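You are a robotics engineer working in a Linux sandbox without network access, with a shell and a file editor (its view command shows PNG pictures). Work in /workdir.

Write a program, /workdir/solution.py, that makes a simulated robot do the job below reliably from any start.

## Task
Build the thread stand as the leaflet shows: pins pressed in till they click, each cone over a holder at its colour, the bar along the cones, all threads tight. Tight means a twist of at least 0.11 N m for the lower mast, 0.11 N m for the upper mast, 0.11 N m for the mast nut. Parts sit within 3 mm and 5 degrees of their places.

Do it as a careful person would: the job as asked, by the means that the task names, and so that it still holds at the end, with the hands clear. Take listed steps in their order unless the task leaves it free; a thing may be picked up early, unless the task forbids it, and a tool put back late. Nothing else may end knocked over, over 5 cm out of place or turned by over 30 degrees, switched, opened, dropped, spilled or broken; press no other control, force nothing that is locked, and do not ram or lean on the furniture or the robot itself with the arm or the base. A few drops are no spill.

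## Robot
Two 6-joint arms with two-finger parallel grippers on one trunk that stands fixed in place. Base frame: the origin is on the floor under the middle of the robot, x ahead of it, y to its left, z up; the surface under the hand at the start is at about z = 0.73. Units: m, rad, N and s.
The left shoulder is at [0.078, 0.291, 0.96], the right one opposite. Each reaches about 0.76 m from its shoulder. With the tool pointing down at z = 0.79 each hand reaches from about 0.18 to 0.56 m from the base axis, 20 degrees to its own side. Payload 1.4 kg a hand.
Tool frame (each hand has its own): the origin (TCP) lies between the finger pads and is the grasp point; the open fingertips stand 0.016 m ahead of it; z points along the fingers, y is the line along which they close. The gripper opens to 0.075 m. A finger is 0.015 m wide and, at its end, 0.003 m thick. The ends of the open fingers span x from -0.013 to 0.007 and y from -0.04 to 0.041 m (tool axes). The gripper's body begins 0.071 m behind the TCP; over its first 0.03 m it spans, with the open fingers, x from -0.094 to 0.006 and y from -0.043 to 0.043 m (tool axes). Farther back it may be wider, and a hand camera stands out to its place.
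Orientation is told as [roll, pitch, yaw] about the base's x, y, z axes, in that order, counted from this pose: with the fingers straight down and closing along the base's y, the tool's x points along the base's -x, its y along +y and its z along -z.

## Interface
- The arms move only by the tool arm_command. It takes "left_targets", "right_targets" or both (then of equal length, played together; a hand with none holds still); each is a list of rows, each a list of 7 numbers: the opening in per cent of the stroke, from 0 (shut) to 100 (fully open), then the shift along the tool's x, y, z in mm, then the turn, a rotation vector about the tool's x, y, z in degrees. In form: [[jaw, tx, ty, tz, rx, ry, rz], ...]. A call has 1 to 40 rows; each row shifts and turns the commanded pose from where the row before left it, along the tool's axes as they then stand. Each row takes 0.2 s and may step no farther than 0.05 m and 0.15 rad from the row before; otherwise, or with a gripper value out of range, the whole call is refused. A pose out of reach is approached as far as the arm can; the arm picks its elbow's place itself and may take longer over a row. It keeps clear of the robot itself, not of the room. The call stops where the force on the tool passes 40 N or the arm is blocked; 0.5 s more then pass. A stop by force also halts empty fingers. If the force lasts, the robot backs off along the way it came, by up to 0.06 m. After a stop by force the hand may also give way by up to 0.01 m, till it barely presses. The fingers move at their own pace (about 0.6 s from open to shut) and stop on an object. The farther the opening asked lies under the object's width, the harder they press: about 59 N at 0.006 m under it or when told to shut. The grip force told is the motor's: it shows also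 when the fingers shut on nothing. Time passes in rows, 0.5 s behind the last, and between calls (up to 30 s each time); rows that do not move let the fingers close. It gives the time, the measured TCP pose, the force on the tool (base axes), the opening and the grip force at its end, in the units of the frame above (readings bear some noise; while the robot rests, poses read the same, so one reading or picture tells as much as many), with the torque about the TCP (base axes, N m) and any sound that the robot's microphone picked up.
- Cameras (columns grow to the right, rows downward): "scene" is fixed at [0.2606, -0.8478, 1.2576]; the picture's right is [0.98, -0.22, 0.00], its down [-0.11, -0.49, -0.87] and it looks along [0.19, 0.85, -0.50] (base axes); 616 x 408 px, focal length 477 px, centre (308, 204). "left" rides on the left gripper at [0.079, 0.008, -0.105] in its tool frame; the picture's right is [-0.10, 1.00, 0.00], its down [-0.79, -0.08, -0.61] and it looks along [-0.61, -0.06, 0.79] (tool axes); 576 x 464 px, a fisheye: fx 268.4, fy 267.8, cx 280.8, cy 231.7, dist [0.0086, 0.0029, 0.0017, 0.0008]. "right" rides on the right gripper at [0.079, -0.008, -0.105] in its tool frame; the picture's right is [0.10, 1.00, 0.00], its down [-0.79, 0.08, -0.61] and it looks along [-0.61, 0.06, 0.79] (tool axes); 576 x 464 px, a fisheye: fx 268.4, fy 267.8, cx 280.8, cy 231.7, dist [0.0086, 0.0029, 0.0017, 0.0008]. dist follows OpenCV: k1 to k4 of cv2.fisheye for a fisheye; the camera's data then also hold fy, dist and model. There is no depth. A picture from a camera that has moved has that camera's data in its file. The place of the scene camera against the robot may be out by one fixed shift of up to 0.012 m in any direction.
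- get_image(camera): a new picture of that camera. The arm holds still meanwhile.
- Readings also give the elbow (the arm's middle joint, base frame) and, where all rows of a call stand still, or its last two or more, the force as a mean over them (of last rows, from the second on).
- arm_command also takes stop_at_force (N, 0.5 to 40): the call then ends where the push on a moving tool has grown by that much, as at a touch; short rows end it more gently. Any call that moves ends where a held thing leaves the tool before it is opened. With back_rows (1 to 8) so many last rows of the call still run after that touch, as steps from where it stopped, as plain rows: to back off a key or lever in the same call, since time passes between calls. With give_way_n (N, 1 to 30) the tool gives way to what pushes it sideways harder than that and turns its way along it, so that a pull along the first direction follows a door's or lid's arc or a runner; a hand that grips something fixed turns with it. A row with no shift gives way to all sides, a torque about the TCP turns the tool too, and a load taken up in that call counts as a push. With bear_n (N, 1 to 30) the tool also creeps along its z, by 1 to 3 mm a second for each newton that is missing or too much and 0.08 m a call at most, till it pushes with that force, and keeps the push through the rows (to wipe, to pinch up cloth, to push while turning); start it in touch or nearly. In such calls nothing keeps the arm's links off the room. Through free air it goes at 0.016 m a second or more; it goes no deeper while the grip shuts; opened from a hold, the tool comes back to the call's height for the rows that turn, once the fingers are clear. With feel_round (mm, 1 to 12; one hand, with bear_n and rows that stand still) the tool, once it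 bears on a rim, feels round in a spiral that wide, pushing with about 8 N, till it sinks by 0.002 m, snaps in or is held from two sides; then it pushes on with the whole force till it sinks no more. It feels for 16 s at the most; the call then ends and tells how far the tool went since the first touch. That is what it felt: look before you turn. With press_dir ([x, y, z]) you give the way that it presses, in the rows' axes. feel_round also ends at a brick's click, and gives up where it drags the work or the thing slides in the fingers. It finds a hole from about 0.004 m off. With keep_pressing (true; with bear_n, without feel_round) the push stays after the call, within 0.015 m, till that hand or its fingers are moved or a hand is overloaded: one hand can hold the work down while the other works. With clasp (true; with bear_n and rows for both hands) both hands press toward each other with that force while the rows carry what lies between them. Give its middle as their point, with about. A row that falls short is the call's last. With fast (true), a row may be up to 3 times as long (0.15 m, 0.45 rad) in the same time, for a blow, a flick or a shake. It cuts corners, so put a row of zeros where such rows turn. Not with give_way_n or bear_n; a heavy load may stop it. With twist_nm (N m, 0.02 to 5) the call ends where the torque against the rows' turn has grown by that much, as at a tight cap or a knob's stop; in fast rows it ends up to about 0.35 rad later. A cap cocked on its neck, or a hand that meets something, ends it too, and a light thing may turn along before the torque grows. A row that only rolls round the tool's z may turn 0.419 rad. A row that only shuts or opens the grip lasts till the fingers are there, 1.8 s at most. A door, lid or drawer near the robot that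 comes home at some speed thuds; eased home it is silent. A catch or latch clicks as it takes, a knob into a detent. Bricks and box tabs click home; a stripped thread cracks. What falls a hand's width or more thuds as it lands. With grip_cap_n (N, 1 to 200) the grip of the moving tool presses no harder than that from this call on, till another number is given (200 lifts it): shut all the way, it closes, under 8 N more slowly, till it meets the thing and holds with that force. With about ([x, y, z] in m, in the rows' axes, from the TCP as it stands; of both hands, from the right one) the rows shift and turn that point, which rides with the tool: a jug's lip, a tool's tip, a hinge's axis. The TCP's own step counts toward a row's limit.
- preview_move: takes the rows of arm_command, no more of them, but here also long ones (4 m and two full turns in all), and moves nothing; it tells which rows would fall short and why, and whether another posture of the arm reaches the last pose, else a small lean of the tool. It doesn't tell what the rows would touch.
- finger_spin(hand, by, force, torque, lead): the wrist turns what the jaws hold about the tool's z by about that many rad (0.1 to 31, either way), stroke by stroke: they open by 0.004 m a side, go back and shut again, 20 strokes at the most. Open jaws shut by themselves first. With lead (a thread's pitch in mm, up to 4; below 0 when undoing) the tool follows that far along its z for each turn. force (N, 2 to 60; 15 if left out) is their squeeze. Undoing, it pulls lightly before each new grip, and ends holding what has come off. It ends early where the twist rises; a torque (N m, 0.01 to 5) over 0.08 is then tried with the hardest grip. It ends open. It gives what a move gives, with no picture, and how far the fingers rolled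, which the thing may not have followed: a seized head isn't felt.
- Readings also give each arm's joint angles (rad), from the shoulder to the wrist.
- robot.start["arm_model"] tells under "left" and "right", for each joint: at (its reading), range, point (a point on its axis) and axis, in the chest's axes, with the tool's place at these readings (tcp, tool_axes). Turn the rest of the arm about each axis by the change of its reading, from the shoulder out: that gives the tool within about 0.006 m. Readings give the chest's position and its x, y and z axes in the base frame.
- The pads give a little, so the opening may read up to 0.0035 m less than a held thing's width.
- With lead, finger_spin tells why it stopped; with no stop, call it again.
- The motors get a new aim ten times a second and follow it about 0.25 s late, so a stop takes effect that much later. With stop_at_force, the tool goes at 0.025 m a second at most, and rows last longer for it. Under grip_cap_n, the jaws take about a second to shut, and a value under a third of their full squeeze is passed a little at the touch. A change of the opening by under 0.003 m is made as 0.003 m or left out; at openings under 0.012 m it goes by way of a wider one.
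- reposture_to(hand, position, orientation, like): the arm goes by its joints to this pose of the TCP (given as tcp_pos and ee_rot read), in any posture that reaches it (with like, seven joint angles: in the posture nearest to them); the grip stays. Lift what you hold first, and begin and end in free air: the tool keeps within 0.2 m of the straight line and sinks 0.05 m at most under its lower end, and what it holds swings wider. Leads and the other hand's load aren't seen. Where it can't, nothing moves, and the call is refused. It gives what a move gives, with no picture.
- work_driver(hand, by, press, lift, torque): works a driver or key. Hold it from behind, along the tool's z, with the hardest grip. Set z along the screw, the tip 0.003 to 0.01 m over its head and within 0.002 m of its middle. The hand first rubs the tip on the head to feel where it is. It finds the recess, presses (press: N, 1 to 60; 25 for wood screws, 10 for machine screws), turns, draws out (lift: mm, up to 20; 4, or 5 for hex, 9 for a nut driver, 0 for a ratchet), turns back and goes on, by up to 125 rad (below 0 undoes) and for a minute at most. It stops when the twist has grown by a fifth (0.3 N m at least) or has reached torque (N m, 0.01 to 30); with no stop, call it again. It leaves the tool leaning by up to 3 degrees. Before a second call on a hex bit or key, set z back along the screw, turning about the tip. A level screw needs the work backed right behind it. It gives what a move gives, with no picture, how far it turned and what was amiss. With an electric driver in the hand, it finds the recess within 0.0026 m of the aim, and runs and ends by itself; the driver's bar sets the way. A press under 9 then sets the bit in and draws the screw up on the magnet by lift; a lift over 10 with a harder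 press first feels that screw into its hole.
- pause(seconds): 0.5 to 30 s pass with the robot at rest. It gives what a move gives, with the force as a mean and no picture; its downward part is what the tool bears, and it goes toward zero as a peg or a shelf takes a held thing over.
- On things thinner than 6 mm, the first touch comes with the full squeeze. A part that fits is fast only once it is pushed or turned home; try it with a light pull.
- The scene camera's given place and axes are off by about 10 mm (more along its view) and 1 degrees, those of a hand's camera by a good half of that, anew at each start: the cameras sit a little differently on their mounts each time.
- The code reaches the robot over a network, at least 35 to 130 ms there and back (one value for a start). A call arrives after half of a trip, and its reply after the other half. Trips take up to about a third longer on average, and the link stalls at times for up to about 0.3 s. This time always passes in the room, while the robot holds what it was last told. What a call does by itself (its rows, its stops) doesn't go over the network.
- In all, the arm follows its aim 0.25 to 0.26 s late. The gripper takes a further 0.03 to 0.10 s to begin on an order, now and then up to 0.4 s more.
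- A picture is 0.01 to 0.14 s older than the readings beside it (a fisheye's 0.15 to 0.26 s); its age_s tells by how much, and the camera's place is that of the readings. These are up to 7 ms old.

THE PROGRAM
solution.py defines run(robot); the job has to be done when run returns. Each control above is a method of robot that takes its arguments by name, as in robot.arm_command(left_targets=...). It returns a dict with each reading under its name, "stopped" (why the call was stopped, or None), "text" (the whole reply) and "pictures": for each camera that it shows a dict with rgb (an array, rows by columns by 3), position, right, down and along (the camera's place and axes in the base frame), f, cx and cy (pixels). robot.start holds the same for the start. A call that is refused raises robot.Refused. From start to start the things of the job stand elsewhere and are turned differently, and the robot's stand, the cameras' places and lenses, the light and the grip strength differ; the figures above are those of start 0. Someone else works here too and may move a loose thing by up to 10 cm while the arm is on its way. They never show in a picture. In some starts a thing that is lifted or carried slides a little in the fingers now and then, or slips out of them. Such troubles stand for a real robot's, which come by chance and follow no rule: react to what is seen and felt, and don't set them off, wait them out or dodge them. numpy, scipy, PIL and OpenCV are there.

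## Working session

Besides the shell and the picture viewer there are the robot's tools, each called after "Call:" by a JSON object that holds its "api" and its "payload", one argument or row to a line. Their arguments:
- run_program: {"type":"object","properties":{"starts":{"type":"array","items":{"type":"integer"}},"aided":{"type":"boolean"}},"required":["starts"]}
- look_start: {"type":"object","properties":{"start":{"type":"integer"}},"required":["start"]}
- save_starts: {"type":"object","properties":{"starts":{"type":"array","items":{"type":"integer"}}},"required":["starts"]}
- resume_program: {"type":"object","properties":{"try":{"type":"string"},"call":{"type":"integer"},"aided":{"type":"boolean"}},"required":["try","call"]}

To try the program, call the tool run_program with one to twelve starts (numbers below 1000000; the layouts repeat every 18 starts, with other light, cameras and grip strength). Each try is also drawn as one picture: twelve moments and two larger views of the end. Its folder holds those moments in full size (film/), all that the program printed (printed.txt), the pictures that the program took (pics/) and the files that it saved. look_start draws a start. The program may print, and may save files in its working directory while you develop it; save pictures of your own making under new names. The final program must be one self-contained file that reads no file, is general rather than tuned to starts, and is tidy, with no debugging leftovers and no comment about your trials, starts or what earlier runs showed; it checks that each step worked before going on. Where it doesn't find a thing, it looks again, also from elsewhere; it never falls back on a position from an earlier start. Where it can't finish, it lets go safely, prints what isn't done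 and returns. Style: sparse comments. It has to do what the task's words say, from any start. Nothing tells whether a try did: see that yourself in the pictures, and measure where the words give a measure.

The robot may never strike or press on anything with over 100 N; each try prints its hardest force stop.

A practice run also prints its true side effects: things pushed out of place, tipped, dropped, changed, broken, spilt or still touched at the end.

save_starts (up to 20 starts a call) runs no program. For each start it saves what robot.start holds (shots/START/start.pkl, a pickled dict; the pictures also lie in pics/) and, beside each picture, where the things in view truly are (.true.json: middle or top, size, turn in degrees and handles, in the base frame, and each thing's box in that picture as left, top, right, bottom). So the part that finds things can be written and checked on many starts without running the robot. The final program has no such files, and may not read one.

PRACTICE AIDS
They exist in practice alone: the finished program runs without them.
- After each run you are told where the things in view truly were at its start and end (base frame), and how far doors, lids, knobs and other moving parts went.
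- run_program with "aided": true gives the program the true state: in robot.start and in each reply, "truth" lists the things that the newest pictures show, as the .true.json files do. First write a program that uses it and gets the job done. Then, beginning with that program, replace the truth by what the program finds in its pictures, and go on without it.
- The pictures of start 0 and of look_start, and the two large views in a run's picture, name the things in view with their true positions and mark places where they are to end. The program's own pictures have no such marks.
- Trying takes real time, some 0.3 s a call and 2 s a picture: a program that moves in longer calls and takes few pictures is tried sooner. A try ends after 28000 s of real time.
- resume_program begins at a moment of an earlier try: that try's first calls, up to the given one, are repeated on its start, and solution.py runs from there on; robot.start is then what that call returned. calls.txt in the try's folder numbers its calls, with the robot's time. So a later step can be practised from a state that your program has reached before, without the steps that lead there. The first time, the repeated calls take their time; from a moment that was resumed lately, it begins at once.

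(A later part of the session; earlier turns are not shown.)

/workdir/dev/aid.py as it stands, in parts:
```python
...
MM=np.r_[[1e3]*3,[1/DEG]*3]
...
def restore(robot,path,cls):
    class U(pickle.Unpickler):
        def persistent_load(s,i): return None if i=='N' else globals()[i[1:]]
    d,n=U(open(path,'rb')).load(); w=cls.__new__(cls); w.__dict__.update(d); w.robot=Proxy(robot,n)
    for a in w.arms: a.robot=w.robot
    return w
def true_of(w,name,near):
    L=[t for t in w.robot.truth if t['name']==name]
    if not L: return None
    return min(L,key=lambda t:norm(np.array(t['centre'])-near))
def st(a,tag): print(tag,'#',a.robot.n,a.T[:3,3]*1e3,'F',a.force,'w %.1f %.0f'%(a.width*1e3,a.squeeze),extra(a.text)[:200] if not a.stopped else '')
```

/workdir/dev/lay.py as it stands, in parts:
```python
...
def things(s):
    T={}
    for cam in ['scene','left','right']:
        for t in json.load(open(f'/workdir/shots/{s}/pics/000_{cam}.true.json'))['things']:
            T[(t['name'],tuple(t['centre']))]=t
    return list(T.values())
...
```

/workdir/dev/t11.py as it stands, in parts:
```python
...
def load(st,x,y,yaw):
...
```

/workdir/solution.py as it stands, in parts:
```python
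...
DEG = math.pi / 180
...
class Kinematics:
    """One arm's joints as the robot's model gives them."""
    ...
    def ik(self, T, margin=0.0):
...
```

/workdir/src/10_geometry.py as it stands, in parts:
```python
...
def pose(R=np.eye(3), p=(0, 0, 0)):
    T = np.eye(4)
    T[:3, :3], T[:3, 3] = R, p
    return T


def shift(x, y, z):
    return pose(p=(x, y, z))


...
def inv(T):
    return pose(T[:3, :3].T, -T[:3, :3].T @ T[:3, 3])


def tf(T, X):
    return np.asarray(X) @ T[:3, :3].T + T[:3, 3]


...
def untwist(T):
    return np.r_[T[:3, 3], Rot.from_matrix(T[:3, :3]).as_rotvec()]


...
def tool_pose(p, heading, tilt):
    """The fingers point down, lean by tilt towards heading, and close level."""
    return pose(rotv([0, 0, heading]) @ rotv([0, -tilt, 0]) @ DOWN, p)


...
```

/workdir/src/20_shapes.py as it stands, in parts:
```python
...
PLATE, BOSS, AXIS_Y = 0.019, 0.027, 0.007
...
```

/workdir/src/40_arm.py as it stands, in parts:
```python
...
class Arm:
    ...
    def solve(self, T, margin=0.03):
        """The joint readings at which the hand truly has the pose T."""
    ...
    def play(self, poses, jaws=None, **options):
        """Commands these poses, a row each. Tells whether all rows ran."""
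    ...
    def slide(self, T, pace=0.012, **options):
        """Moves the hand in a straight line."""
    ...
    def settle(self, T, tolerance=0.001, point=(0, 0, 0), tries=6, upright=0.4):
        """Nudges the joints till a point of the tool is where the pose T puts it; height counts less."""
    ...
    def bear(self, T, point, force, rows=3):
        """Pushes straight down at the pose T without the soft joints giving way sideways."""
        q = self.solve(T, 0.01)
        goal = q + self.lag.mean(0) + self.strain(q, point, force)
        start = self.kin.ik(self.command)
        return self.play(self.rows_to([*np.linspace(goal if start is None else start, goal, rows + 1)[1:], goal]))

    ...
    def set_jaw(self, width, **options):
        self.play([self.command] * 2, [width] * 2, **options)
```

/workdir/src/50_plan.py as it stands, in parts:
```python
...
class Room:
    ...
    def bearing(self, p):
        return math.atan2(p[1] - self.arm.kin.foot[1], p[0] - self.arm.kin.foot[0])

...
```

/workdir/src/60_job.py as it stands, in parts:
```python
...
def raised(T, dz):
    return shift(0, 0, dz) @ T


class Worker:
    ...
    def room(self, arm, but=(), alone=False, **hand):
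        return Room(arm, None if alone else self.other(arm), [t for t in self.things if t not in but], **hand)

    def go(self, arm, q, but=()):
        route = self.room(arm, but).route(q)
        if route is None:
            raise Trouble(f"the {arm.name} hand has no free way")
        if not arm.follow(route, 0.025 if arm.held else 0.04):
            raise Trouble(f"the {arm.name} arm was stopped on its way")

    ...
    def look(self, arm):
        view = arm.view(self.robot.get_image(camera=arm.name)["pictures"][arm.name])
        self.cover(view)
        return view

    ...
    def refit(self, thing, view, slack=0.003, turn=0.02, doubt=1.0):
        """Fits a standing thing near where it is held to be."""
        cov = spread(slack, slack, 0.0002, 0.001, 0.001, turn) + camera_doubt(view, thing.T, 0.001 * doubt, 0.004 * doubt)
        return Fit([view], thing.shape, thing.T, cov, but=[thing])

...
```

```bash
cd /workdir; cat dev/aid.py dev/e5.py dev/build.py dev/show.py
```

```text
import pickle, os, time
np.set_printoptions(precision=2,suppress=True,linewidth=200)
MM=np.r_[[1e3]*3,[1/DEG]*3]
class Proxy:
    """counts calls, keeps the truth"""
    def __init__(s,robot,n=0): s.r=robot; s.n=n; s.start=robot.start; s.Refused=robot.Refused; s.truth=robot.start.get('truth',[]); s.last=None
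    def __getattr__(s,k):
        f=getattr(s.r,k)
        def g(**kw):
            s.n+=1; d=f(**kw); s.last=d
            with open('log.txt','a') as fh: fh.write(f"#{s.n} {k} "+str({a:(b if not a.endswith('targets') else len(b)) for a,b in kw.items()})+' '+(extra(d['text']) if k!='get_image' else '')+'\n')
            if d.get('stopped') or 'out of reach' in d['text']: print('#',s.n,extra(d['text'])[:260])
            if d.get('pictures'): s.truth=d.get('truth',[])
            return d
        return g
def extra(text):
    keep=[l for l in text.split('\n') if not l.startswith(('left_','right_','chest','clock','left joints','right joints','stops so far'))]
    return ' | '.join(keep)
SH={'spool pin':PIN,'lower mast':LOWER,'upper mast':UPPER,'cone holder':HOLDER,'thread guide bar':BAR}
def truth_things(start):
    import json
    out=[]
    for t in start:
        n=t['name']; sh=CONE if 'thread cone' in n else Base() if 'base' in n else SH.get(n)
        if sh is None: continue
        out.append(Thing(n,sh,flat(*t['centre'][:2],t['yaw']*DEG,t['foot_top_z'][0])))
    return out
def aided_world(w,layout=None):
    w.things=truth_things(layout or w.robot.start['truth'])
    w.base=[t for t in w.things if 'base' in t.name][0]; w.base.shape.order=COLOURS
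    P=np.array([t.p for t in w.things if t.shape is PIN]); d=P[P[:,1].argmax()]-P[P[:,1].argmin()]
    w.things.append(Thing('pin rack',PIN_RACK,flat(*P.mean(0)[:2],math.atan2(d[1],d[0]))))
    P=np.array([t.p for t in w.things if t.shape in(LOWER,UPPER)]); d=P[1]-P[0]
    w.things.append(Thing('mast rack',MAST_RACK,flat(*P.mean(0)[:2],math.atan2(d[1],d[0]))))
    w.things.append(Thing('leaflet',Block(.1,.3,0,.22),flat(w.base.p[0]+.22,w.base.p[1]+.02)))
def regauge(w,B0):
    G=w.base.T@inv(B0); w.gauge=G
    for t in w.things:
        if t is not w.base: t.T=G@t.T
def overlay(view,items,name,scale=3,crop=None):
    im=cv2.resize(np.clip(view.img*1.3,0,255).astype(np.uint8)[...,::-1],None,fx=scale,fy=scale,interpolation=cv2.INTER_CUBIC)
    for k,(shape,T,but) in enumerate(items):
        s=Sight(view,view.depth(but),shape,T)
        for u,v in s.uv: cv2.circle(im,(int((u+.5)*scale),int((v+.5)*scale)),1,[(0,255,0),(0,0,255),(255,0,255),(0,255,255)][k%4],-1)
    if crop is not None:
        u,v=view.project(np.array(crop)); u=int(np.clip(u*scale,288,im.shape[1]-288)); v=int(np.clip(v*scale,232,im.shape[0]-232)); im=im[v-232:v+232,u-288:u+288]
    cv2.imwrite(name,im)
def checkpoint(w,name):
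    r=w.robot; w.robot=None
    for a in w.arms: a.robot=None
    ims=[]
    class P(pickle.Pickler):
        def persistent_id(s,o):
            if isinstance(o,(Lathe,Tinted)):
                for k,v in globals().items():
                    if v is o: return 'G'+k
            if isinstance(o,np.ndarray) and o.size>100000: return 'N'
            if isinstance(o,type) and o.__name__ in globals() and globals()[o.__name__] is o and o.__module__==Thing.__module__: return 'G'+o.__name__
    with open(name+'.ck','wb') as f: P(f).dump((w.__dict__,r.n))
    w.robot=r
    for a in w.arms: a.robot=r
    print('checkpoint',name,'call',r.n)
def restore(robot,path,cls):
    class U(pickle.Unpickler):
        def persistent_load(s,i): return None if i=='N' else globals()[i[1:]]
    d,n=U(open(path,'rb')).load(); w=cls.__new__(cls); w.__dict__.update(d); w.robot=Proxy(robot,n)
    for a in w.arms: a.robot=w.robot
    return w
def true_of(w,name,near):
    L=[t for t in w.robot.truth if t['name']==name]
    if not L: return None
    return min(L,key=lambda t:norm(np.array(t['centre'])-near))
def st(a,tag): print(tag,'#',a.robot.n,a.T[:3,3]*1e3,'F',a.force,'w %.1f %.0f'%(a.width*1e3,a.squeeze),extra(a.text)[:200] if not a.stopped else '')
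def run(robot):
    w=restore(robot,'/workdir/runs/009_start12/cal.ck',Handler); a=w.left
    pin=sorted([t for t in w.things if t.shape is PIN],key=lambda t:t.p[1])[0]; hole=2
    goal=tf(w.base.T,(STATIONS[hole],AXIS_Y,.006)); h=.066; tilt=.35
    m1,T1=w.headings(a,pin.p+(0,0,h),tilt,.04,w.room(a,[pin],width=.025))
    m2,T2=w.headings(a,goal+(0,0,h),tilt,.04,w.room(a,[pin],width=.025))
    a.jaw=.025
    w.close_in(a,pin,T1,.04); a.set_jaw(0)
    G=inv(a.T)@pin.T; G=shift(0,-tf(G,(0,0,h))[1],0)@G
    a.held,a.grip=pin,G; tip=G[:3,3]
    a.slide(raised(a.T,.05)); w.go(a,a.solve(raised(T2,.02)))
    v=w.look(a); f=w.refit(w.base,v)
    top=tf(f.T,(STATIONS[hole],AXIS_Y,PLATE)); R=T2[:3,:3]; out=-R[:,0]*(1,1,0); out=unit(out); side=np.cross(UP,out)
    def at(x,y,z): return pose(R,top+(x*out+y*side+z*UP)/1000-R@tip)
    def now(): d=(tf(a.T,tip)-top)*1e3; return np.array([d@out,d@side,d[2]])
    checkpoint(w,'held')
    for x,y in[(0,0),(1.5,0),(-1.5,0),(0,1.5),(0,-1.5),(3,0),(-3,0),(0,3),(0,-3),(0,0)]:
        a.slide(at(x,y,3)); a.settle(at(x,y,3),.0007,tip); s0=now()
        a.slide(at(x,y,-2),pace=.002,learn=False); s1=now(); F1=a.force[2]
        a.bear(at(x,y,-1),tip,4); s2=now(); F2=a.force[2]
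        a.bear(at(x,y,-1),tip,7); s3=now(); F3=a.force[2]
        print((x,y),s0,s1,F1,s2,F2,s3,F3,extra(a.text))
        a.relax(); a.slide(raised(a.T,.003-now()[2]/1000+.002),learn=False)
        v=w.look(a); A=adjoint(inv(pin.T)@a.T); g=Fit([v],PIN,pin.T,A@spread(.0005,.0004,.0015,.004,.03,.004)@A.T,but=[pin]); print('    in hand',(inv(a.T)@g.T)[:3,3]*1e3-tip*1e3,'%.2f'%g.score,now())
    a.slide(at(0,0,3)); a.settle(at(0,0,3),.0007,tip); a.slide(at(0,0,-2),pace=.002,learn=False)
    for F in (4,8,12,16,20,24):
        a.bear(at(0,0,now()[2]-2),tip,F); print(F,now(),a.force,extra(a.text))
    a.relax(); a.set_jaw(.025); a.held=None; v=w.look(a); print(true_of(w,'spool pin',goal)); a.slide(raised(a.T,.05))
import sys,glob
parts=sorted(glob.glob('/workdir/src/*.py'))
txt=''.join(open(p).read() for p in parts).rstrip()+'\n'
for extra in sys.argv[1:]: txt+='\n\n'+open('/workdir/dev/'+extra).read()
open('/workdir/solution.py','w').write(txt); compile(txt,'solution.py','exec')
import sys, cv2, numpy as np, glob
# show.py out cols scale files...
out=sys.argv[1]; cols=int(sys.argv[2]); sc=float(sys.argv[3]); ims=[]
for f in sys.argv[4:]:
    im=cv2.imread(f); c=np.zeros((464,616 if any('scene' in g or 'film' in g for g in sys.argv[4:]) else 576,3),np.uint8)
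    if im.shape[0]>c.shape[0] or im.shape[1]>c.shape[1]:
        k=min(c.shape[0]/im.shape[0],c.shape[1]/im.shape[1]); im=cv2.resize(im,None,fx=k,fy=k,interpolation=cv2.INTER_AREA)
    c[:im.shape[0],:im.shape[1]]=im[:c.shape[0],:c.shape[1]]
    c=cv2.resize(c,None,fx=sc,fy=sc,interpolation=cv2.INTER_CUBIC if sc>1 else cv2.INTER_AREA)
    cv2.putText(c,f.split('/')[-1][:-4],(5,16),0,.5,(0,255,255),1); ims.append(c)
while len(ims)%cols: ims.append(ims[0]*0)
cv2.imwrite(out,np.vstack([np.hstack(ims[i:i+cols]) for i in range(0,len(ims),cols)]))
```

```bash
cd /workdir; rm -f dev/fits.pkl dev/fits2.pkl; cat dev/e1.py dev/e6.py dev/lay.py dev/t11.py; cat runs/014_start12/printed.txt | head -80; ls runs/009_start12 runs/009_start12/pics | head -80; df -h . | tail -1
```

```text
def run(robot):
    w=Worker(Proxy(robot)); aided_world(w); B0=w.base.T
    t0=time.process_time()
    w.calibrate(10,.89,0,8); regauge(w,B0)
    print(len(w.sightings),np.array([s.misfit for s in w.sightings]),untwist(inv(B0)@w.base.T)*MM,time.process_time()-t0)
    for a in w.arms: print(a.cal.x*1e3,a.lag*1e3)
    w.rest(w.right)
    checkpoint(w,'cal')
    a=w.left
    # close looks at every part
    VV=[]
    for t in w.things:
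        if t.shape not in(PIN,LOWER,UPPER,HOLDER,BAR): continue
        room=w.room(a); p=t.p+(0,0,t.shape.height+.035)
        for tilt in(.3,.5,.7,.9):
            q=a.solve(tool_pose(p,room.bearing(p),tilt),.08)
            if q is not None and room.clearance(q)[0]>.01: break
        else: print('none',t.name); continue
        w.go(a,q); e=untwist(inv(a.T)@tool_pose(p,room.bearing(p),tilt))*MM; n=w.robot.n
        e2=a.settle(tool_pose(p,room.bearing(p),tilt))
        v=w.look(a); f=w.refit(t,v)
        print(t.name,e,'settled %.1f in %d'%(e2*1e3,w.robot.n-n-1),'fit',untwist(inv(t.T)@f.T)*MM,'%.2f'%f.score,f.count)
        overlay(v,[(t.shape,f.T,[t])],f'o{len(VV)}.png',crop=t.p+(0,0,t.shape.height/2)); VV.append(v)
def run(robot):
    np.set_printoptions(precision=1,floatmode='fixed')
    w=Handler(Proxy(robot)); aided_world(w); a=w.left; out=[]
    w.rest(w.right)
    T=tool_pose((.47,-.1,.95),w.room(a).bearing((.47,-.1)),.7); w.go(a,a.solve(T))
    def rep(tag):
        print(tag,(a.reading[:3,3]-a.command[:3,3])*1e3,(a.kin.ik(a.command)-a.q)*1e3,a.force)
    a.play([raised(a.command,-.005*k) for k in range(1,5)]); rep('down')
    for k in range(5): a.play([a.command]); rep('zero')
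    for step,n,rows in((.0003,10,1),(.001,10,1),(.003,8,1),(.003,8,6)):
        for k in range(n): a.play([raised(a.command,-step*(j+1)/rows) for j in range(rows)]); rep(f'{step}/{rows}')
import json, numpy as np, cv2, pickle
def things(s):
    T={}
    for cam in ['scene','left','right']:
        for t in json.load(open(f'/workdir/shots/{s}/pics/000_{cam}.true.json'))['things']:
            T[(t['name'],tuple(t['centre']))]=t
    return list(T.values())
if __name__=='__main__':
  ims=[]
  names=set()
  for s in range(18):
    im=np.full((400,500,3),255,np.uint8)
    def P(x,y): return (int(250-y*400),int(400-x*400))
    for t in things(s):
        names.add(t['name'])
        x,y,z=t['centre']
        r=((P(x,y)),(t['size'][1]*400,t['size'][0]*400),-t['yaw'])
        col={'red':(0,0,255),'blu':(255,0,0),'bro':(30,70,130),'bla':(0,0,0),'thr':(0,200,255),'mas':(255,0,255),'low':(0,0,0),'upp':(150,150,150)}.get(t['name'][:3],(0,150,0))
        cv2.polylines(im,[cv2.boxPoints(r).astype(np.int32)],True,col,2)
    d=pickle.load(open(f'/workdir/shots/{s}/start.pkl','rb'))
    for h in ['left','right']:
        p=d['arm_model'][h]['point'][0]
        cv2.circle(im,P(p[0],p[1]),4,(0,0,0),-1)
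        cv2.circle(im,P(p[0],p[1]),int(.6*400),(200,200,200),1)
    cv2.putText(im,str(s),(10,30),0,1,(0,0,0),2)
    cv2.rectangle(im,(0,0),(499,399),(0,0,0))
    ims.append(im)
    print(s,[ (t['centre'],t['yaw']) for t in things(s) if t['name'] in('cone stand base','mast nut','lower mast')],d['chest position'],d['arm_model']['left']['point'][0], d['pictures']['scene']['position'], round(d['pictures']['scene']['f']),d['pictures']['left']['f'],d['pictures']['left']['rgb'].shape)
  ims+= [np.full((400,500,3),255,np.uint8)]*2
  cv2.imwrite('/workdir/v/lay.png',np.vstack([np.hstack(ims[4*i:4*i+4]) for i in range(5)]))
  print(names)
  for s in range(18):
    for t in things(s):
        if 'nut' in t['name']: print(t)
import os; os.environ['OMP_NUM_THREADS']='1'
import sys,time,pickle; sys.path[:0]=['/workdir','/workdir/dev']
from solution import *
np.set_printoptions(precision=2,suppress=True,linewidth=200)
class R: pass
def load(st,x,y,yaw):
    LL=pickle.load(open(f'/workdir/runs/004_start{st}/log.pkl','rb')); r=R(); r.start=LL[0]; L=LL[1:]
    arms=[Arm(r,n) for n in('left','right')]; V={}
    for a in arms:
        V[a.name]=[]
        for d in L:
            if d['arm']==a.name:
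                a.read(d['state']); v=a.view(d['pictures'][a.name]); v.truth=d.get('truth'); V[a.name].append(v)
        a.cal.tips=fingertips(V[a.name][::4])
    return arms,V,flat(x,y,yaw*DEG)
if __name__=='__main__':
  for st,p in {12:(.455,.005,95),9:(.515,.008,-95)}.items():
    arms,V,B=load(st,*p); sh=Base(); sh.order=COLOURS; S=[]
    for a in arms:
        for v in V[a.name]:
            v.cover('hand',a.cal.tool(v.q,v.way),finger_slices(.075))
            f=Fit([v],sh,B,camera_doubt(v,B,.008,.035)); v.slopes={}
            if f.score>.6 and f.count>120: S.append(Sighting(v,f,0))
    print(st,len(S))
    t=time.time(); P=calibrate(arms,S); print(time.time()-t,P[0][:3,3]*1e3,yaw_of(P[0])/DEG,np.median([s.misfit for s in S]))
    full=[a.cal.x.copy() for a in arms]; Bf=P[0]
    for a in arms: print(a.cal.x*1e3)
    TT=[s.view.arm.cal.tool(s.view.q,s.view.way) for s in S]
    rng=np.random.default_rng(0)
    for n in(3,5,8,12,20):
        E=[];F=[]
        for rep in range(4):
            for a in arms: a.cal.set(a.cal.MEAN)
            sub=[s for a in arms for s in rng.choice([s for s in S if s.view.arm is a],n,replace=False)]
            P=calibrate(arms,sub)
            for s,T in zip(S,TT):
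                if s in sub: continue
                v=s.view; cam=v.arm.cal.camera(v.q,v.way)[0]; e=untwist(inv(P[0])@cam@s.seen); E.append(e)
                F.append(untwist(inv(inv(Bf)@T)@inv(P[0])@v.arm.cal.tool(v.q,v.way)))
        sc=np.r_[[1e3]*3,[1/DEG]*3]
        print(n,np.percentile(np.abs(E),80,axis=0)*sc,np.percentile(np.abs(F),80,axis=0)*sc)
down [ 1.2  1.9 10.0] [  4.3   8.2  23.2 -26.7  -0.2  -8.5] [ 1.1 -1.0  1.6]
zero [1.2 1.9 9.9] [  4.3   8.2  22.8 -26.3  -0.2  -8.5] [ 0.9 -0.3  1.5]
zero [1.1 1.9 9.8] [  4.2   8.6  21.8 -25.6  -0.3  -8.6] [ 2.2 -1.4  1.1]
zero [1.1 1.8 9.7] [  4.1   8.2  22.0 -25.5  -0.4  -8.7] [ 1.8 -1.6  2.8]
zero [1.0 1.8 9.6] [  4.2   9.6  18.7 -22.6   1.1  -7.1] [ 2.4 -0.7  2.4]
zero [1.0 1.8 9.5] [  4.2   9.6  18.3 -22.2   1.1  -7.1] [0.7 0.2 2.5]
0.0003/1 [1.1 1.4 9.0] [  3.8   7.9  19.3 -21.4   0.8  -7.5] [ 1.7 -1.3  2.2]
0.0003/1 [1.1 1.4 9.2] [  3.8   7.9  20.0 -22.2   0.8  -7.5] [ 1.0 -0.5  1.5]
0.0003/1 [1.0 1.4 9.4] [  3.7   8.3  20.1 -22.7   0.7  -7.6] [ 0.4 -0.7  1.8]
0.0003/1 [1.1 1.2 9.1] [  3.5   8.3  18.4 -20.0   0.6  -7.7] [ 1.1 -1.0  2.5]
0.0003/1 [1.0 1.2 9.3] [  3.4   8.7  18.5 -20.5   0.5  -7.8] [ 1.7 -1.6  1.5]
0.0003/1 [1.2 0.9 9.6] [  3.2   7.0  22.6 -22.9   0.4  -7.9] [ 0.8 -0.6  2.3]
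0.0003/1 [1.1 0.9 9.9] [  3.1   7.4  23.1 -23.8   0.3  -8.0] [ 1.9 -0.9  1.7]
0.0003/1 [ 1.1  0.9 10.1] [  3.1   7.5  23.8 -24.6   0.3  -8.0] [0.8 0.0 2.6]
0.0003/1 [ 1.0  0.9 10.3] [  2.9   7.9  23.9 -25.0   0.2  -8.1] [ 0.6 -0.8  1.5]
0.0003/1 [ 1.0  0.9 10.5] [  2.9   8.0  24.6 -25.8   0.2  -8.1] [ 1.0 -0.4  1.7]
0.001/1 [0.5 1.1 8.6] [  2.5   9.4  15.1 -18.8  -0.1  -8.4] [ 0.5 -0.3  1.8]
0.001/1 [0.2 1.5 7.2] [  2.7   7.7  14.5 -20.4   0.1  -8.3] [0.4 0.2 1.2]
0.001/1 [0.2 1.5 7.6] [  2.7   7.9  15.8 -21.9   0.1  -8.3] [ 1.6 -0.8  1.5]
0.001/1 [0.4 1.5 7.3] [  3.0   9.2  11.2 -16.7   0.2  -8.1] [ 2.0 -1.1  2.3]
0.001/1 [0.4 1.5 7.9] [  3.0   7.5  17.7 -23.4   0.2  -8.1] [-4.1  4.6 -0.7]
0.001/1 [1.1 0.8 9.0] [  2.9   7.9  18.7 -19.9   0.2  -8.1] [-1.1  1.3  1.3]
0.001/1 [1.0 0.5 8.3] [  2.2   9.2  12.8 -13.2  -0.3  -6.4] [ 6.3 -6.2  2.9]
0.001/1 [0.3 0.8 6.6] [  1.3   9.3   7.3 -10.9  -1.6  -5.6] [ 1.6 -1.5  2.2]
0.001/1 [0.5 0.7 7.3] [  1.4   9.6   9.2 -12.0  -1.5  -5.5] [ 1.9 -0.9  1.7]
0.001/1 [0.7 0.8 7.8] [  1.8   9.5  11.4 -14.1  -1.2  -5.2] [ 0.4 -0.6  1.8]
0.003/1 [0.1 1.4 6.7] [  1.8  11.5   4.5 -11.3  -1.2  -5.2] [-3.7  4.0  0.4]
0.003/1 [0.5 0.5 9.5] [  1.3  12.3  12.3 -15.9  -0.9  -4.9] [ 3.0 -2.4  2.4]
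0.003/1 [-0.2  0.8  7.8] [  0.7  13.3   4.8 -11.4  -1.3  -5.3] [ 1.0 -1.3  1.9]
0.003/1 [0.4 0.2 9.8] [ 0.9 16.1  5.0 -8.4 -0.5 -4.4] [ 5.3 -4.9  1.9]
0.003/1 [ 0.3  0.3 10.8] [  0.9  17.5   6.5 -11.3  -0.5  -4.4] [ 1.1 -1.2  3.0]
0.003/1 [ 0.5  0.3 11.8] [  1.1  17.8  10.1 -15.2  -0.3  -4.2] [ 0.1 -0.1  2.0]
0.003/1 [ 0.2  0.2 12.4] [  0.6  20.0   8.1 -14.4  -0.7  -4.6] [ 1.7 -1.7  4.0]
0.003/1 [ 1.1  0.7 11.0] [  2.2  17.3   7.7 -12.3  -0.9  -4.9] [-2.4  2.6  2.0]
0.003/6 [-0.1  0.4 10.1] [  0.3  18.2   3.6 -11.1  -1.5  -5.6] [0.8 0.2 2.2]
0.003/6 [ 0.8  0.1 11.8] [  1.1  18.4   8.5 -13.2  -1.0  -5.0] [-0.1  0.2  2.0]
0.003/6 [ 1.0 -0.5 11.5] [  0.5  16.0  11.4 -13.7  -1.4  -5.4] [ 0.0 -1.1  2.4]
0.003/6 [ 1.1 -0.1 10.4] [  1.3  15.6   8.3 -11.2  -0.9  -4.9] [-2.4  0.8  1.2]
0.003/6 [ 0.9 -0.5 11.4] [  0.7  16.1  11.4 -14.8   0.1  -3.8] [ 1.0 -0.8  1.9]
0.003/6 [ 1.8 -1.2 11.4] [  0.7  12.3  17.6 -16.2  -0.9  -3.8] [0.1 0.5 1.9]
0.003/6 [ 1.4 -1.1 10.8] [  0.2  12.9  14.7 -14.9  -1.2  -4.2] [1.5 0.6 1.4]
0.003/6 [ 0.8 -0.5  8.6] [  0.2  10.1  13.8 -17.2  -1.2  -4.1] [-4.0  3.6  1.4]
runs/009_start12:
cal.ck
calls.txt
film
film.png
log.txt
o0.png
o1.png
o2.png
o3.png
o4.png
o5.png
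o6.png
o7.png
pics
printed.txt
solution.py

runs/009_start12/pics:
000_left.json
000_left.png
000_right.json
000_right.png
000_scene.json
000_scene.png
004_left.json
004_left.png
007_left.json
007_left.png
009_left.json
009_left.png
011_left.json
011_left.png
014_left.json
014_left.png
016_left.json
016_left.png
019_left.json
019_left.png
021_left.json
021_left.png
023_left.json
023_left.png
026_left.json
026_left.png
030_right.json
030_right.png
032_right.json
032_right.png
034_right.json
034_right.png
037_right.json
037_right.png
040_right.json
040_right.png
042_right.json
042_right.png
045_right.json
045_right.png
048_right.json
048_right.png
051_right.json
051_right.png
053_right.json
053_right.png
059_left.json
059_left.png
069_left.json
069_left.png
079_left.json
079_left.png
083_left.json
083_left.png
087_left.json
087_left.png
090_left.json
090_left.png
092_left.json
092_left.png
096_left.json
/dev/vda        252G  2.0G   80G   3% /
```

View /workdir/start0/pics/000_scene.png

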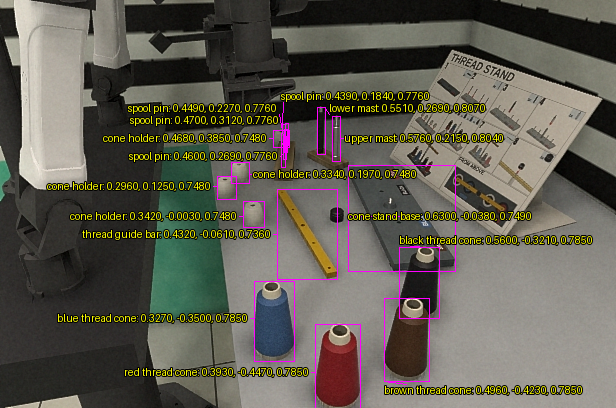

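```bash
cd /workdir; python3 - <<'E'
import sys; sys.path.insert(0,'dev')
from lay import things
for s in (9,12):
    print(s)
    for t in things(s): print('  ',t['name'],t['centre'],t['yaw'])
E
cat runs/009_start12/calls.txt | sed -n 1,5p
```

```text
9
   cone stand base [0.515, 0.008, 0.749] -95.0
   cone holder [0.348, 0.49, 0.748] 90.0
   brown thread cone [0.452, -0.461, 0.785] -98.0
   cone holder [0.326, 0.332, 0.748] 28.0
   blue thread cone [0.326, -0.129, 0.785] -168.0
   cone holder [0.38, 0.165, 0.748] -77.0
   black thread cone [0.479, -0.275, 0.785] 6.0
   cone holder [0.306, 0.117, 0.748] 141.0
   red thread cone [0.338, -0.376, 0.785] -48.0
   thread guide bar [0.401, -0.058, 0.736] -85.0
   spool pin [0.448, 0.417, 0.776] 2.0
   spool pin [0.45, 0.373, 0.776] 2.0
   spool pin [0.452, 0.329, 0.776] 2.0
   spool pin [0.453, 0.285, 0.776] 2.0
   lower mast [0.553, 0.326, 0.807] 27.0
   upper mast [0.58, 0.273, 0.804] 27.0
12
   cone stand base [0.455, 0.005, 0.749] 95.0
   cone holder [0.261, 0.479, 0.748] 17.0
   brown thread cone [0.378, -0.368, 0.785] 78.0
   cone holder [0.262, 0.305, 0.748] 122.0
   blue thread cone [0.248, -0.215, 0.785] 0.0
   cone holder [0.258, 0.226, 0.748] 122.0
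   black thread cone [0.5, -0.25, 0.785] 138.0
   cone holder [0.302, 0.135, 0.748] -122.0
   red thread cone [0.338, -0.467, 0.785] 128.0
   thread guide bar [0.321, -0.101, 0.736] -91.0
   spool pin [0.337, 0.437, 0.776] 9.0
   spool pin [0.344, 0.394, 0.776] 9.0
   spool pin [0.351, 0.35, 0.776] 9.0
   spool pin [0.358, 0.307, 0.776] 9.0
   lower mast [0.489, 0.345, 0.807] 20.0
   upper mast [0.51, 0.289, 0.804] 20.0
1 3.0 s arm_command
2 5.6 s arm_command
3 5.8 s get_image
4 11.4 s arm_command
5 11.5 s get_image
```

View /workdir/v/lay.png

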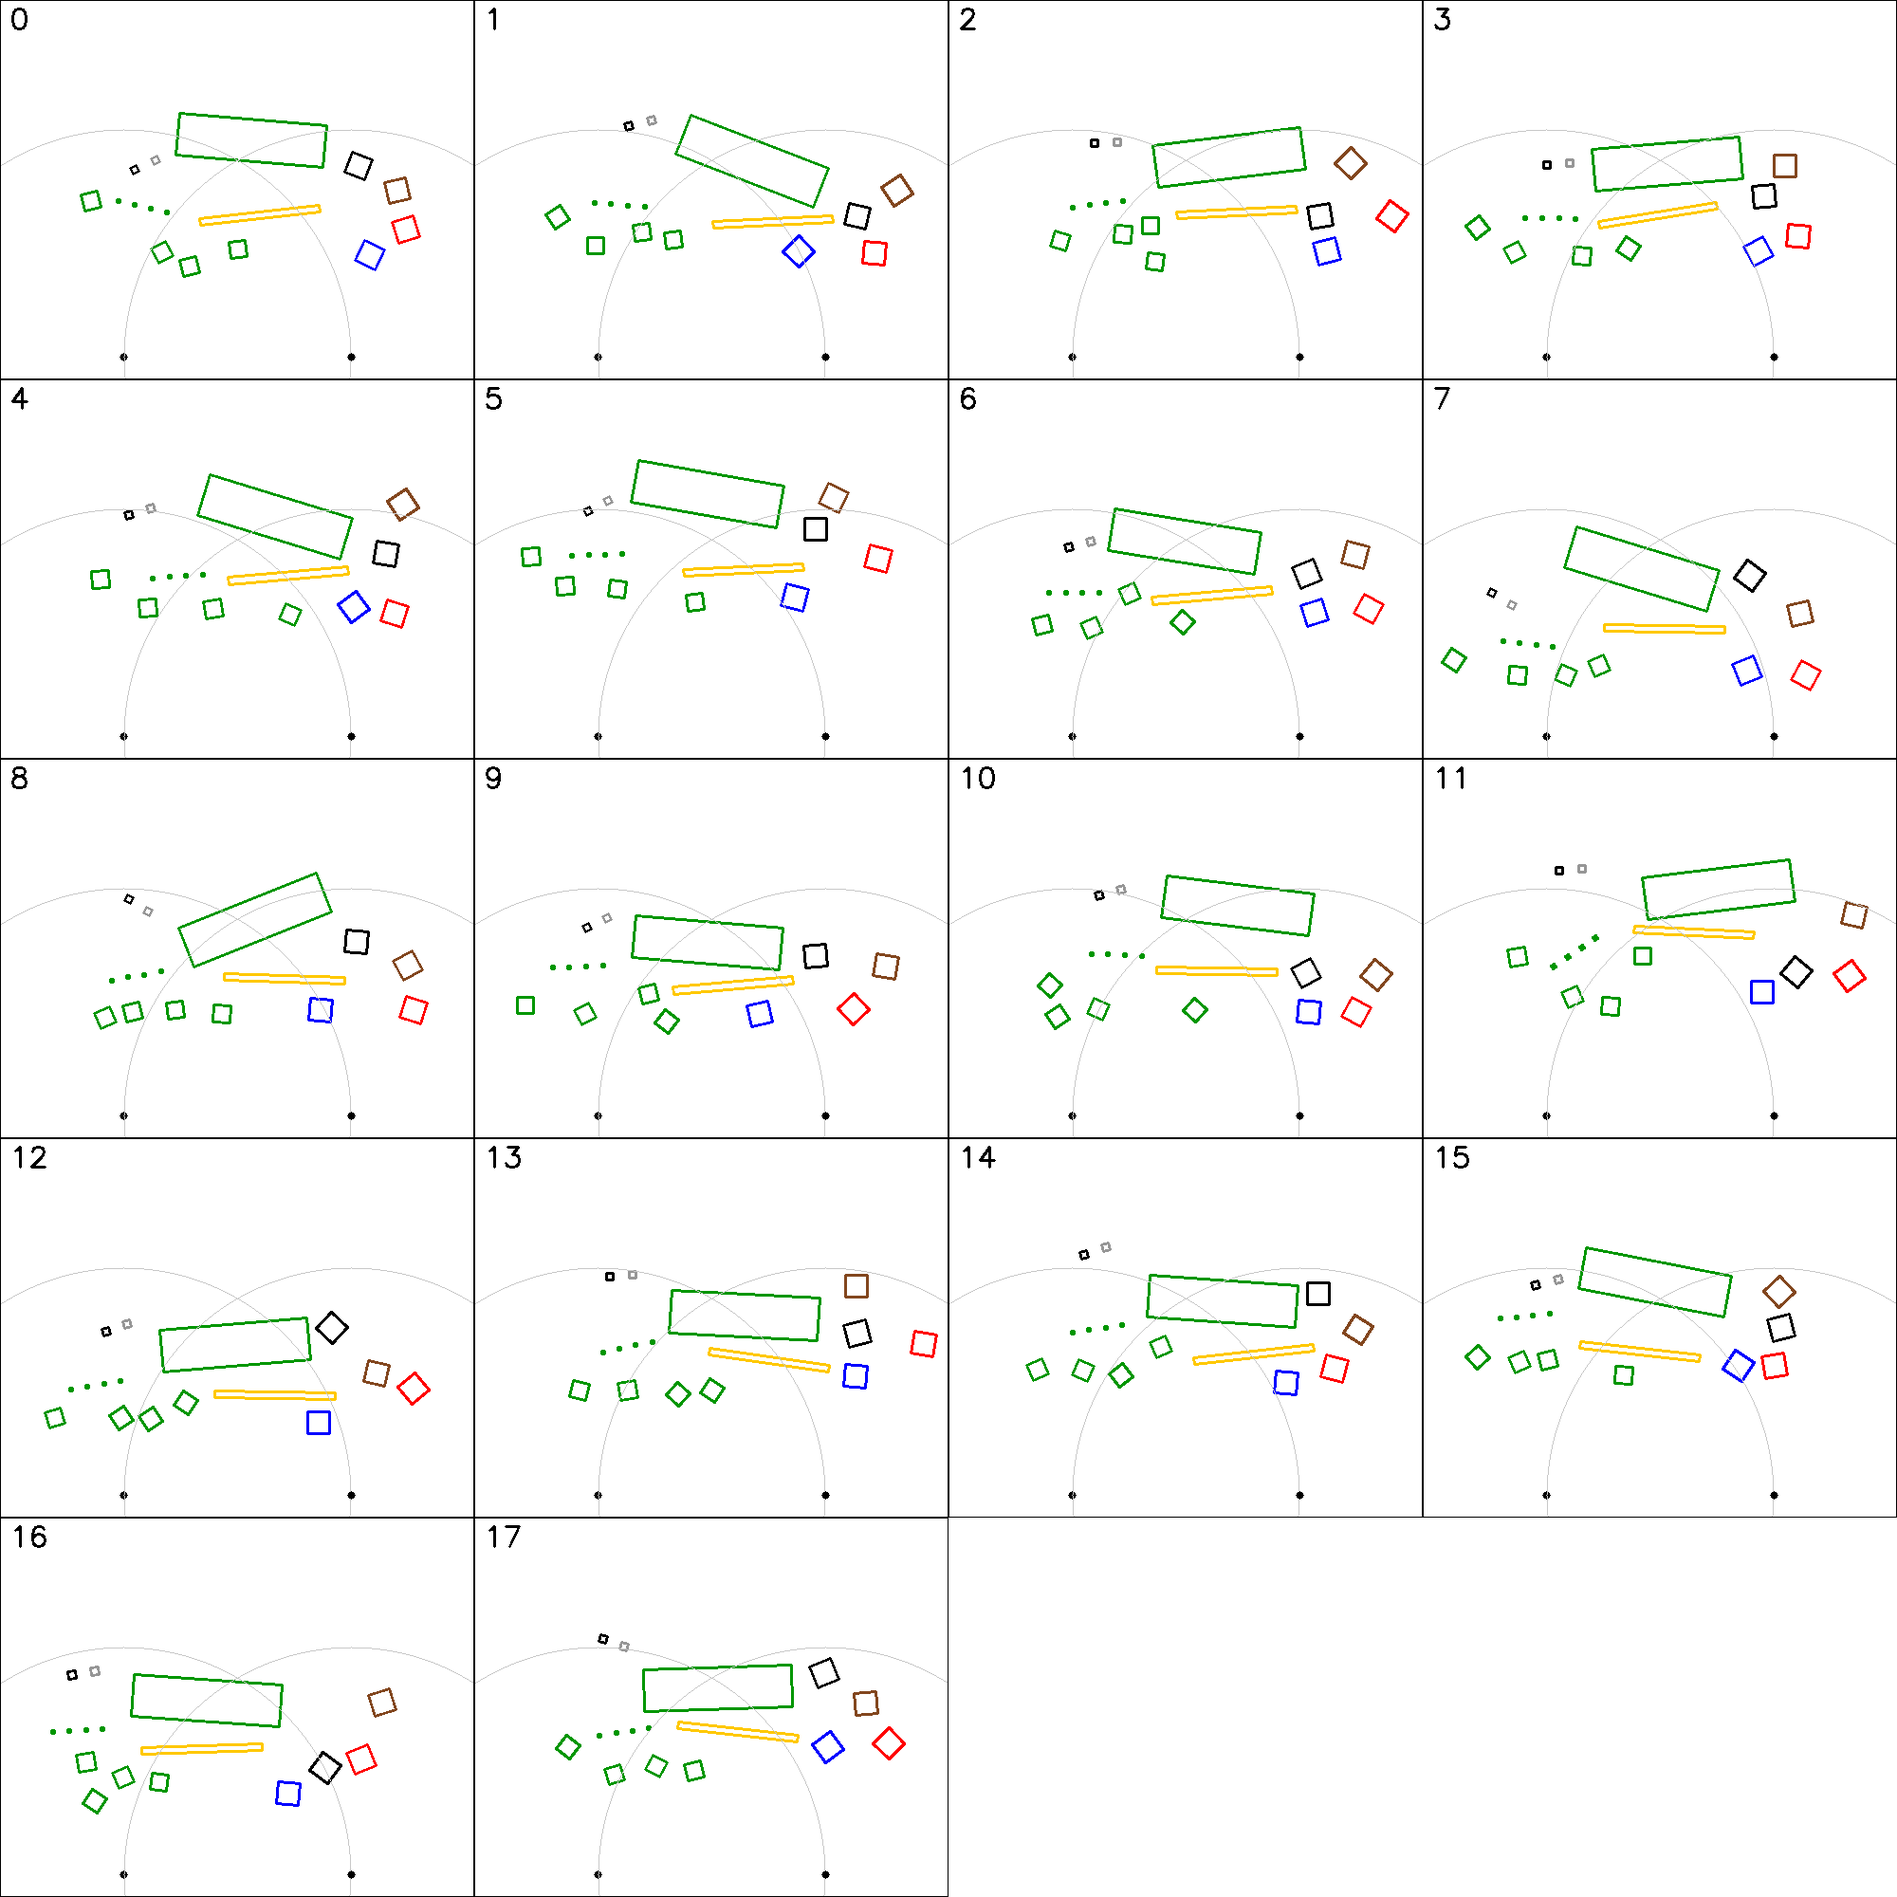

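```bash
cd /workdir; cat > dev/e7.py <<'E'
def run(robot):
    w=restore(robot,'/workdir/runs/009_start9/cal.ck',Handler); a=w.left; B=w.base
    p=tf(B.T,(0,AXIS_Y,0)); room=w.room(a,[B],width=.045); tilt=.45
    h=room.bearing(p)
    T=tool_pose(p,h,tilt); T=shift(*(p+(0,0,PLATE+.0015)-tf(T,(0.003,0,.016))))@T
    a.jaw=.05
    w.go(a,a.solve(raised(T,.05))); v=w.look(a); f=w.refit(B,v); print(untwist(inv(B.T)@f.T)*MM,f.score)
    T=shift(*(tf(f.T,(0,AXIS_Y,0))-p))@T
    a.slide(raised(T,.002)); a.settle(raised(T,.002),.001,upright=1); st(a,'at'); v=w.look(a)
    a.set_jaw(0); st(a,'shut'); v=w.look(a)
    T0=a.T
    for F in (-3,-6,-9,-12,-15):
        a.bear(raised(T0,.003),(0,0,0),F); st(a,f'F{F}')
        if a.T[2,3]-T0[2,3]>.006: break
    v=w.look(a); print(true_of(w,'cone stand base',p))
    a.play([shift(.045*k/6,-.03*k/6,0)@a.command for k in range(1,7)]); st(a,'moved')
    v=w.look(a); print(true_of(w,'cone stand base',p))
    a.bear(pose(T0[:3,:3],np.r_[a.T[:2,3],T0[2,3]]),(0,0,0),0,6); st(a,'down')
    a.set_jaw(.05); a.slide(raised(a.T,.08)); v=w.look(a); print(true_of(w,'cone stand base',p))
E
python3 dev/build.py aid.py e7.py
```

```text
(no output)
```

Call:
{"api": "resume_program", "payload": {
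  "try": "009_start9",
  "call": 43,
  "aided": true
}}

```text
start 9: the program crashed; ended at 88 s after 16 calls; force stops 0; side effects: none; picture: runs/015_start9/film.png
truly, at the start (base frame, m): cone stand base middle [0.515, 0.008, 0.749], turned -95.0 degrees; cone holder middle [0.348, 0.49, 0.748], turned 90.0 degrees; brown thread cone middle [0.452, -0.461, 0.785], turned -98.0 degrees; cone holder middle [0.326, 0.332, 0.748], turned 28.0 degrees; blue thread cone middle [0.326, -0.129, 0.785], turned -168.0 degrees; cone holder middle [0.38, 0.165, 0.748], turned -77.0 degrees; black thread cone middle [0.479, -0.275, 0.785], turned 6.0 degrees; cone holder middle [0.306, 0.117, 0.748], turned 141.0 degrees; red thread cone middle [0.338, -0.376, 0.785], turned -48.0 degrees; thread guide bar middle [0.401, -0.058, 0.736], turned -85.0 degrees; spool pin middle [0.448, 0.417, 0.776], turned 2.0 degrees; spool pin middle [0.45, 0.373, 0.776], turned 2.0 degrees; spool pin middle [0.452, 0.329, 0.776], turned 2.0 degrees; spool pin middle [0.453, 0.285, 0.776], turned 2.0 degrees; lower mast middle [0.553, 0.326, 0.807], turned 27.0 degrees; upper mast middle [0.58, 0.273, 0.804], turned 27.0 degrees
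truly, at the end (base frame, m): cone stand base middle [0.548, -0.01, 0.749], turned -97.0 degrees; cone holder middle [0.348, 0.49, 0.748], turned 90.0 degrees; brown thread cone middle [0.452, -0.461, 0.785], turned -98.0 degrees; cone holder middle [0.326, 0.332, 0.748], turned 28.0 degrees; blue thread cone middle [0.326, -0.129, 0.785], turned -168.0 degrees; cone holder middle [0.38, 0.165, 0.748], turned -77.0 degrees; black thread cone middle [0.479, -0.275, 0.785], turned 6.0 degrees; cone holder middle [0.306, 0.117, 0.748], turned 141.0 degrees; red thread cone middle [0.338, -0.376, 0.785], turned -48.0 degrees; thread guide bar middle [0.401, -0.058, 0.736], turned -85.0 degrees; spool pin middle [0.448, 0.417, 0.776], turned 2.0 degrees; spool pin middle [0.45, 0.373, 0.776], turned 2.0 degrees; spool pin middle [0.452, 0.329, 0.776], turned 2.0 degrees; spool pin middle [0.453, 0.285, 0.776], turned 2.0 degrees; lower mast middle [0.553, 0.326, 0.807], turned 27.0 degrees; upper mast middle [0.58, 0.273, 0.804], turned 27.0 degrees
[-0.58  0.57 -0.21 -0.11  0.07  0.06] 0.9075879266693306
at # 46 [530.02  18.31 768.77] F [-3.9  4.   3.3] w 49.9 0 
shut # 48 [526.92  19.12 774.96] F [-1.   1.2  5. ] w 7.2 53 
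F-3 # 50 [527.33  18.89 776.37] F [-1.6  0.7 -3.7] w 7.2 53 
F-6 # 51 [527.62  18.52 776.68] F [-10.7   7.   -5.9] w 7.2 53 
F-9 # 52 [528.28  18.18 777.58] F [-1.8  0.8 -9. ] w 7.2 52 
F-12 # 53 [528.65  18.01 777.97] F [ -0.3   0.5 -12.2] w 7.2 53 
F-15 # 54 [528.98  17.85 778.58] F [ -2.2   1.6 -15.2] w 7.2 53 
{'name': 'cone stand base', 'centre': [0.515, 0.008, 0.749], 'size': [0.39, 0.111, 0.039], 'yaw': -95.0, 'tilt': 0, 'foot_top_z': [0.73, 0.769]}
# 56 left hand out of reach, approached as far as the arm can: row 6 (row 6: the arm is stretched; short by 0.008 m and 0.0 rad)
moved # 56 [543.81  10.53 764.4 ] F [ -5.4   2.6 -14. ] w 7.2 53 left hand out of reach, approached as far as the arm can: row 6 (row 6: the arm is stretched; short by 0.008 m and 0.0 rad)
{'name': 'cone stand base', 'centre': [0.548, -0.01, 0.749], 'size': [0.39, 0.111, 0.039], 'yaw': -97.0, 'tilt': 0, 'foot_top_z': [0.73, 0.769]}
# 58 stopped in row 1 (left hand): the held thing left the tool; the commanded pose is now the measured one
down # 58 [609.16 -30.74 852.77] F [ 2.3 -1.5  1.2] w 0.0 38 
Traceback (most recent call last):
  File "solution.py", line 1097, in run
    a.set_jaw(.05); a.slide(raised(a.T,.08)); v=w.look(a); print(true_of(w,'cone stand base',p))
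                    ~~~~~~~^^^^^^^^^^^^^^^^^
  File "solution.py", line 758, in slide
    raise Trouble("a move is out of reach")
<run_path>.Trouble: a move is out of reach
```

```bash
cd /workdir; cat > dev/t19.py <<'E'
import sys,pickle; sys.path[:0]=['/workdir']
from solution import *
d=pickle.load(open('/workdir/shots/0/start.pkl','rb')); k=Kinematics(d['arm_model']['left'],np.array(d['chest position']))
print(k.limit, k.foot)
for z in(.85,.94,.985):
    print('z',z)
    for r in(.42,.46,.50,.54,.58,.62):
        row=[]
        for tilt in(0,10,20,30,40,50,60,75,90):
            ok=[h for h in range(-120,121,5) if k.ik(tool_pose(k.foot*(1,1,0)+(r,0,z),h*DEG,tilt*DEG),.1) is not None]
            # largest contiguous run
            best=[];run=[]
            for h in ok:
                run=run+[h] if run and h-run[-1]==5 else [h]
                if len(run)>len(best): best=run
            row.append(f'{tilt}:[{best[0]},{best[-1]}]' if best else f'{tilt}:-')
        print(' ',r,' '.join(f'{x:15}' for x in row))
E
python3 dev/t19.py
```

```text
[[-2.58  3.02]
 [-1.54  2.06]
 [ 0.03  3.05]
 [-1.54  1.54]
 [ 0.03  3.11]
 [-2.06  2.06]] [0.06 0.3  0.92]
z 0.85
  0.42 0:[-115,115]    10:[-110,110]   20:[-105,105]   30:[-100,100]   40:[-95,95]     50:[-90,90]     60:[-85,85]     75:[-75,75]     90:-           
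  0.46 0:[-115,115]    10:[-110,110]   20:[-105,105]   30:[-100,100]   40:[-95,95]     50:[-90,90]     60:[-85,85]     75:[-75,75]     90:[-60,-60]   
  0.5 0:[-115,-85]    10:[-110,110]   20:[-95,95]     30:[-90,90]     40:[-85,85]     50:[-85,85]     60:[-80,80]     75:[-75,75]     90:[-60,-45]   
  0.54 0:-             10:-            20:[-35,35]     30:[-65,65]     40:[-70,70]     50:[-70,70]     60:[-75,75]     75:[-70,70]     90:[-60,-25]   
  0.58 0:-             10:-            20:-            30:[-30,30]     40:[-50,50]     50:[-60,60]     60:[-65,65]     75:[-70,70]     90:[-65,65]    
  0.62 0:-             10:-            20:-            30:-            40:[-25,25]     50:[-45,45]     60:[-55,55]     75:[-60,60]     90:[-65,65]    
z 0.94
  0.42 0:[-115,-50]    10:[-110,110]   20:[-95,95]     30:[-90,90]     40:[-85,85]     50:[-80,80]     60:[-80,80]     75:[-75,75]     90:[-55,55]    
  0.46 0:[-115,-110]   10:[-65,65]     20:[-80,80]     30:[-80,80]     40:[-80,80]     50:[-80,80]     60:[-75,75]     75:[-75,75]     90:[-60,60]    
  0.5 0:-             10:-            20:[-50,45]     30:[-70,70]     40:[-70,70]     50:[-75,75]     60:[-75,75]     75:[-70,70]     90:[-60,60]    
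  0.54 0:-             10:-            20:-            30:[-40,40]     40:[-55,55]     50:[-65,65]     60:[-65,65]     75:[-70,70]     90:[-60,60]    
  0.58 0:-             10:-            20:-            30:-            40:[-35,35]     50:[-50,50]     60:[-60,60]     75:[-65,65]     90:[-65,65]    
  0.62 0:-             10:-            20:-            30:-            40:-            50:[-35,35]     60:[-45,45]     75:[-60,60]     90:[-65,65]    
z 0.985
  0.42 0:-             10:[-45,45]     20:[-70,70]     30:[-75,75]     40:[-75,75]     50:[-75,75]     60:[-75,75]     75:[-70,70]     90:[-55,55]    
  0.46 0:-             10:-            20:[-55,55]     30:[-65,65]     40:[-70,70]     50:[-75,75]     60:[-75,75]     75:[-70,70]     90:[-60,60]    
  0.5 0:-             10:-            20:-            30:[-50,50]     40:[-65,65]     50:[-70,70]     60:[-70,70]     75:[-70,70]     90:[-60,60]    
  0.54 0:-             10:-            20:-            30:-            40:[-45,45]     50:[-55,55]     60:[-65,65]     75:[-70,70]     90:[-60,60]    
  0.58 0:-             10:-            20:-            30:-            40:[-15,15]     50:[-45,45]     60:[-55,55]     75:[-65,65]     90:[-65,65]    
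  0.62 0:-             10:-            20:-            30:-            40:-            50:[-20,20]     60:[-40,40]     75:[-55,55]     90:[-65,65]    
```

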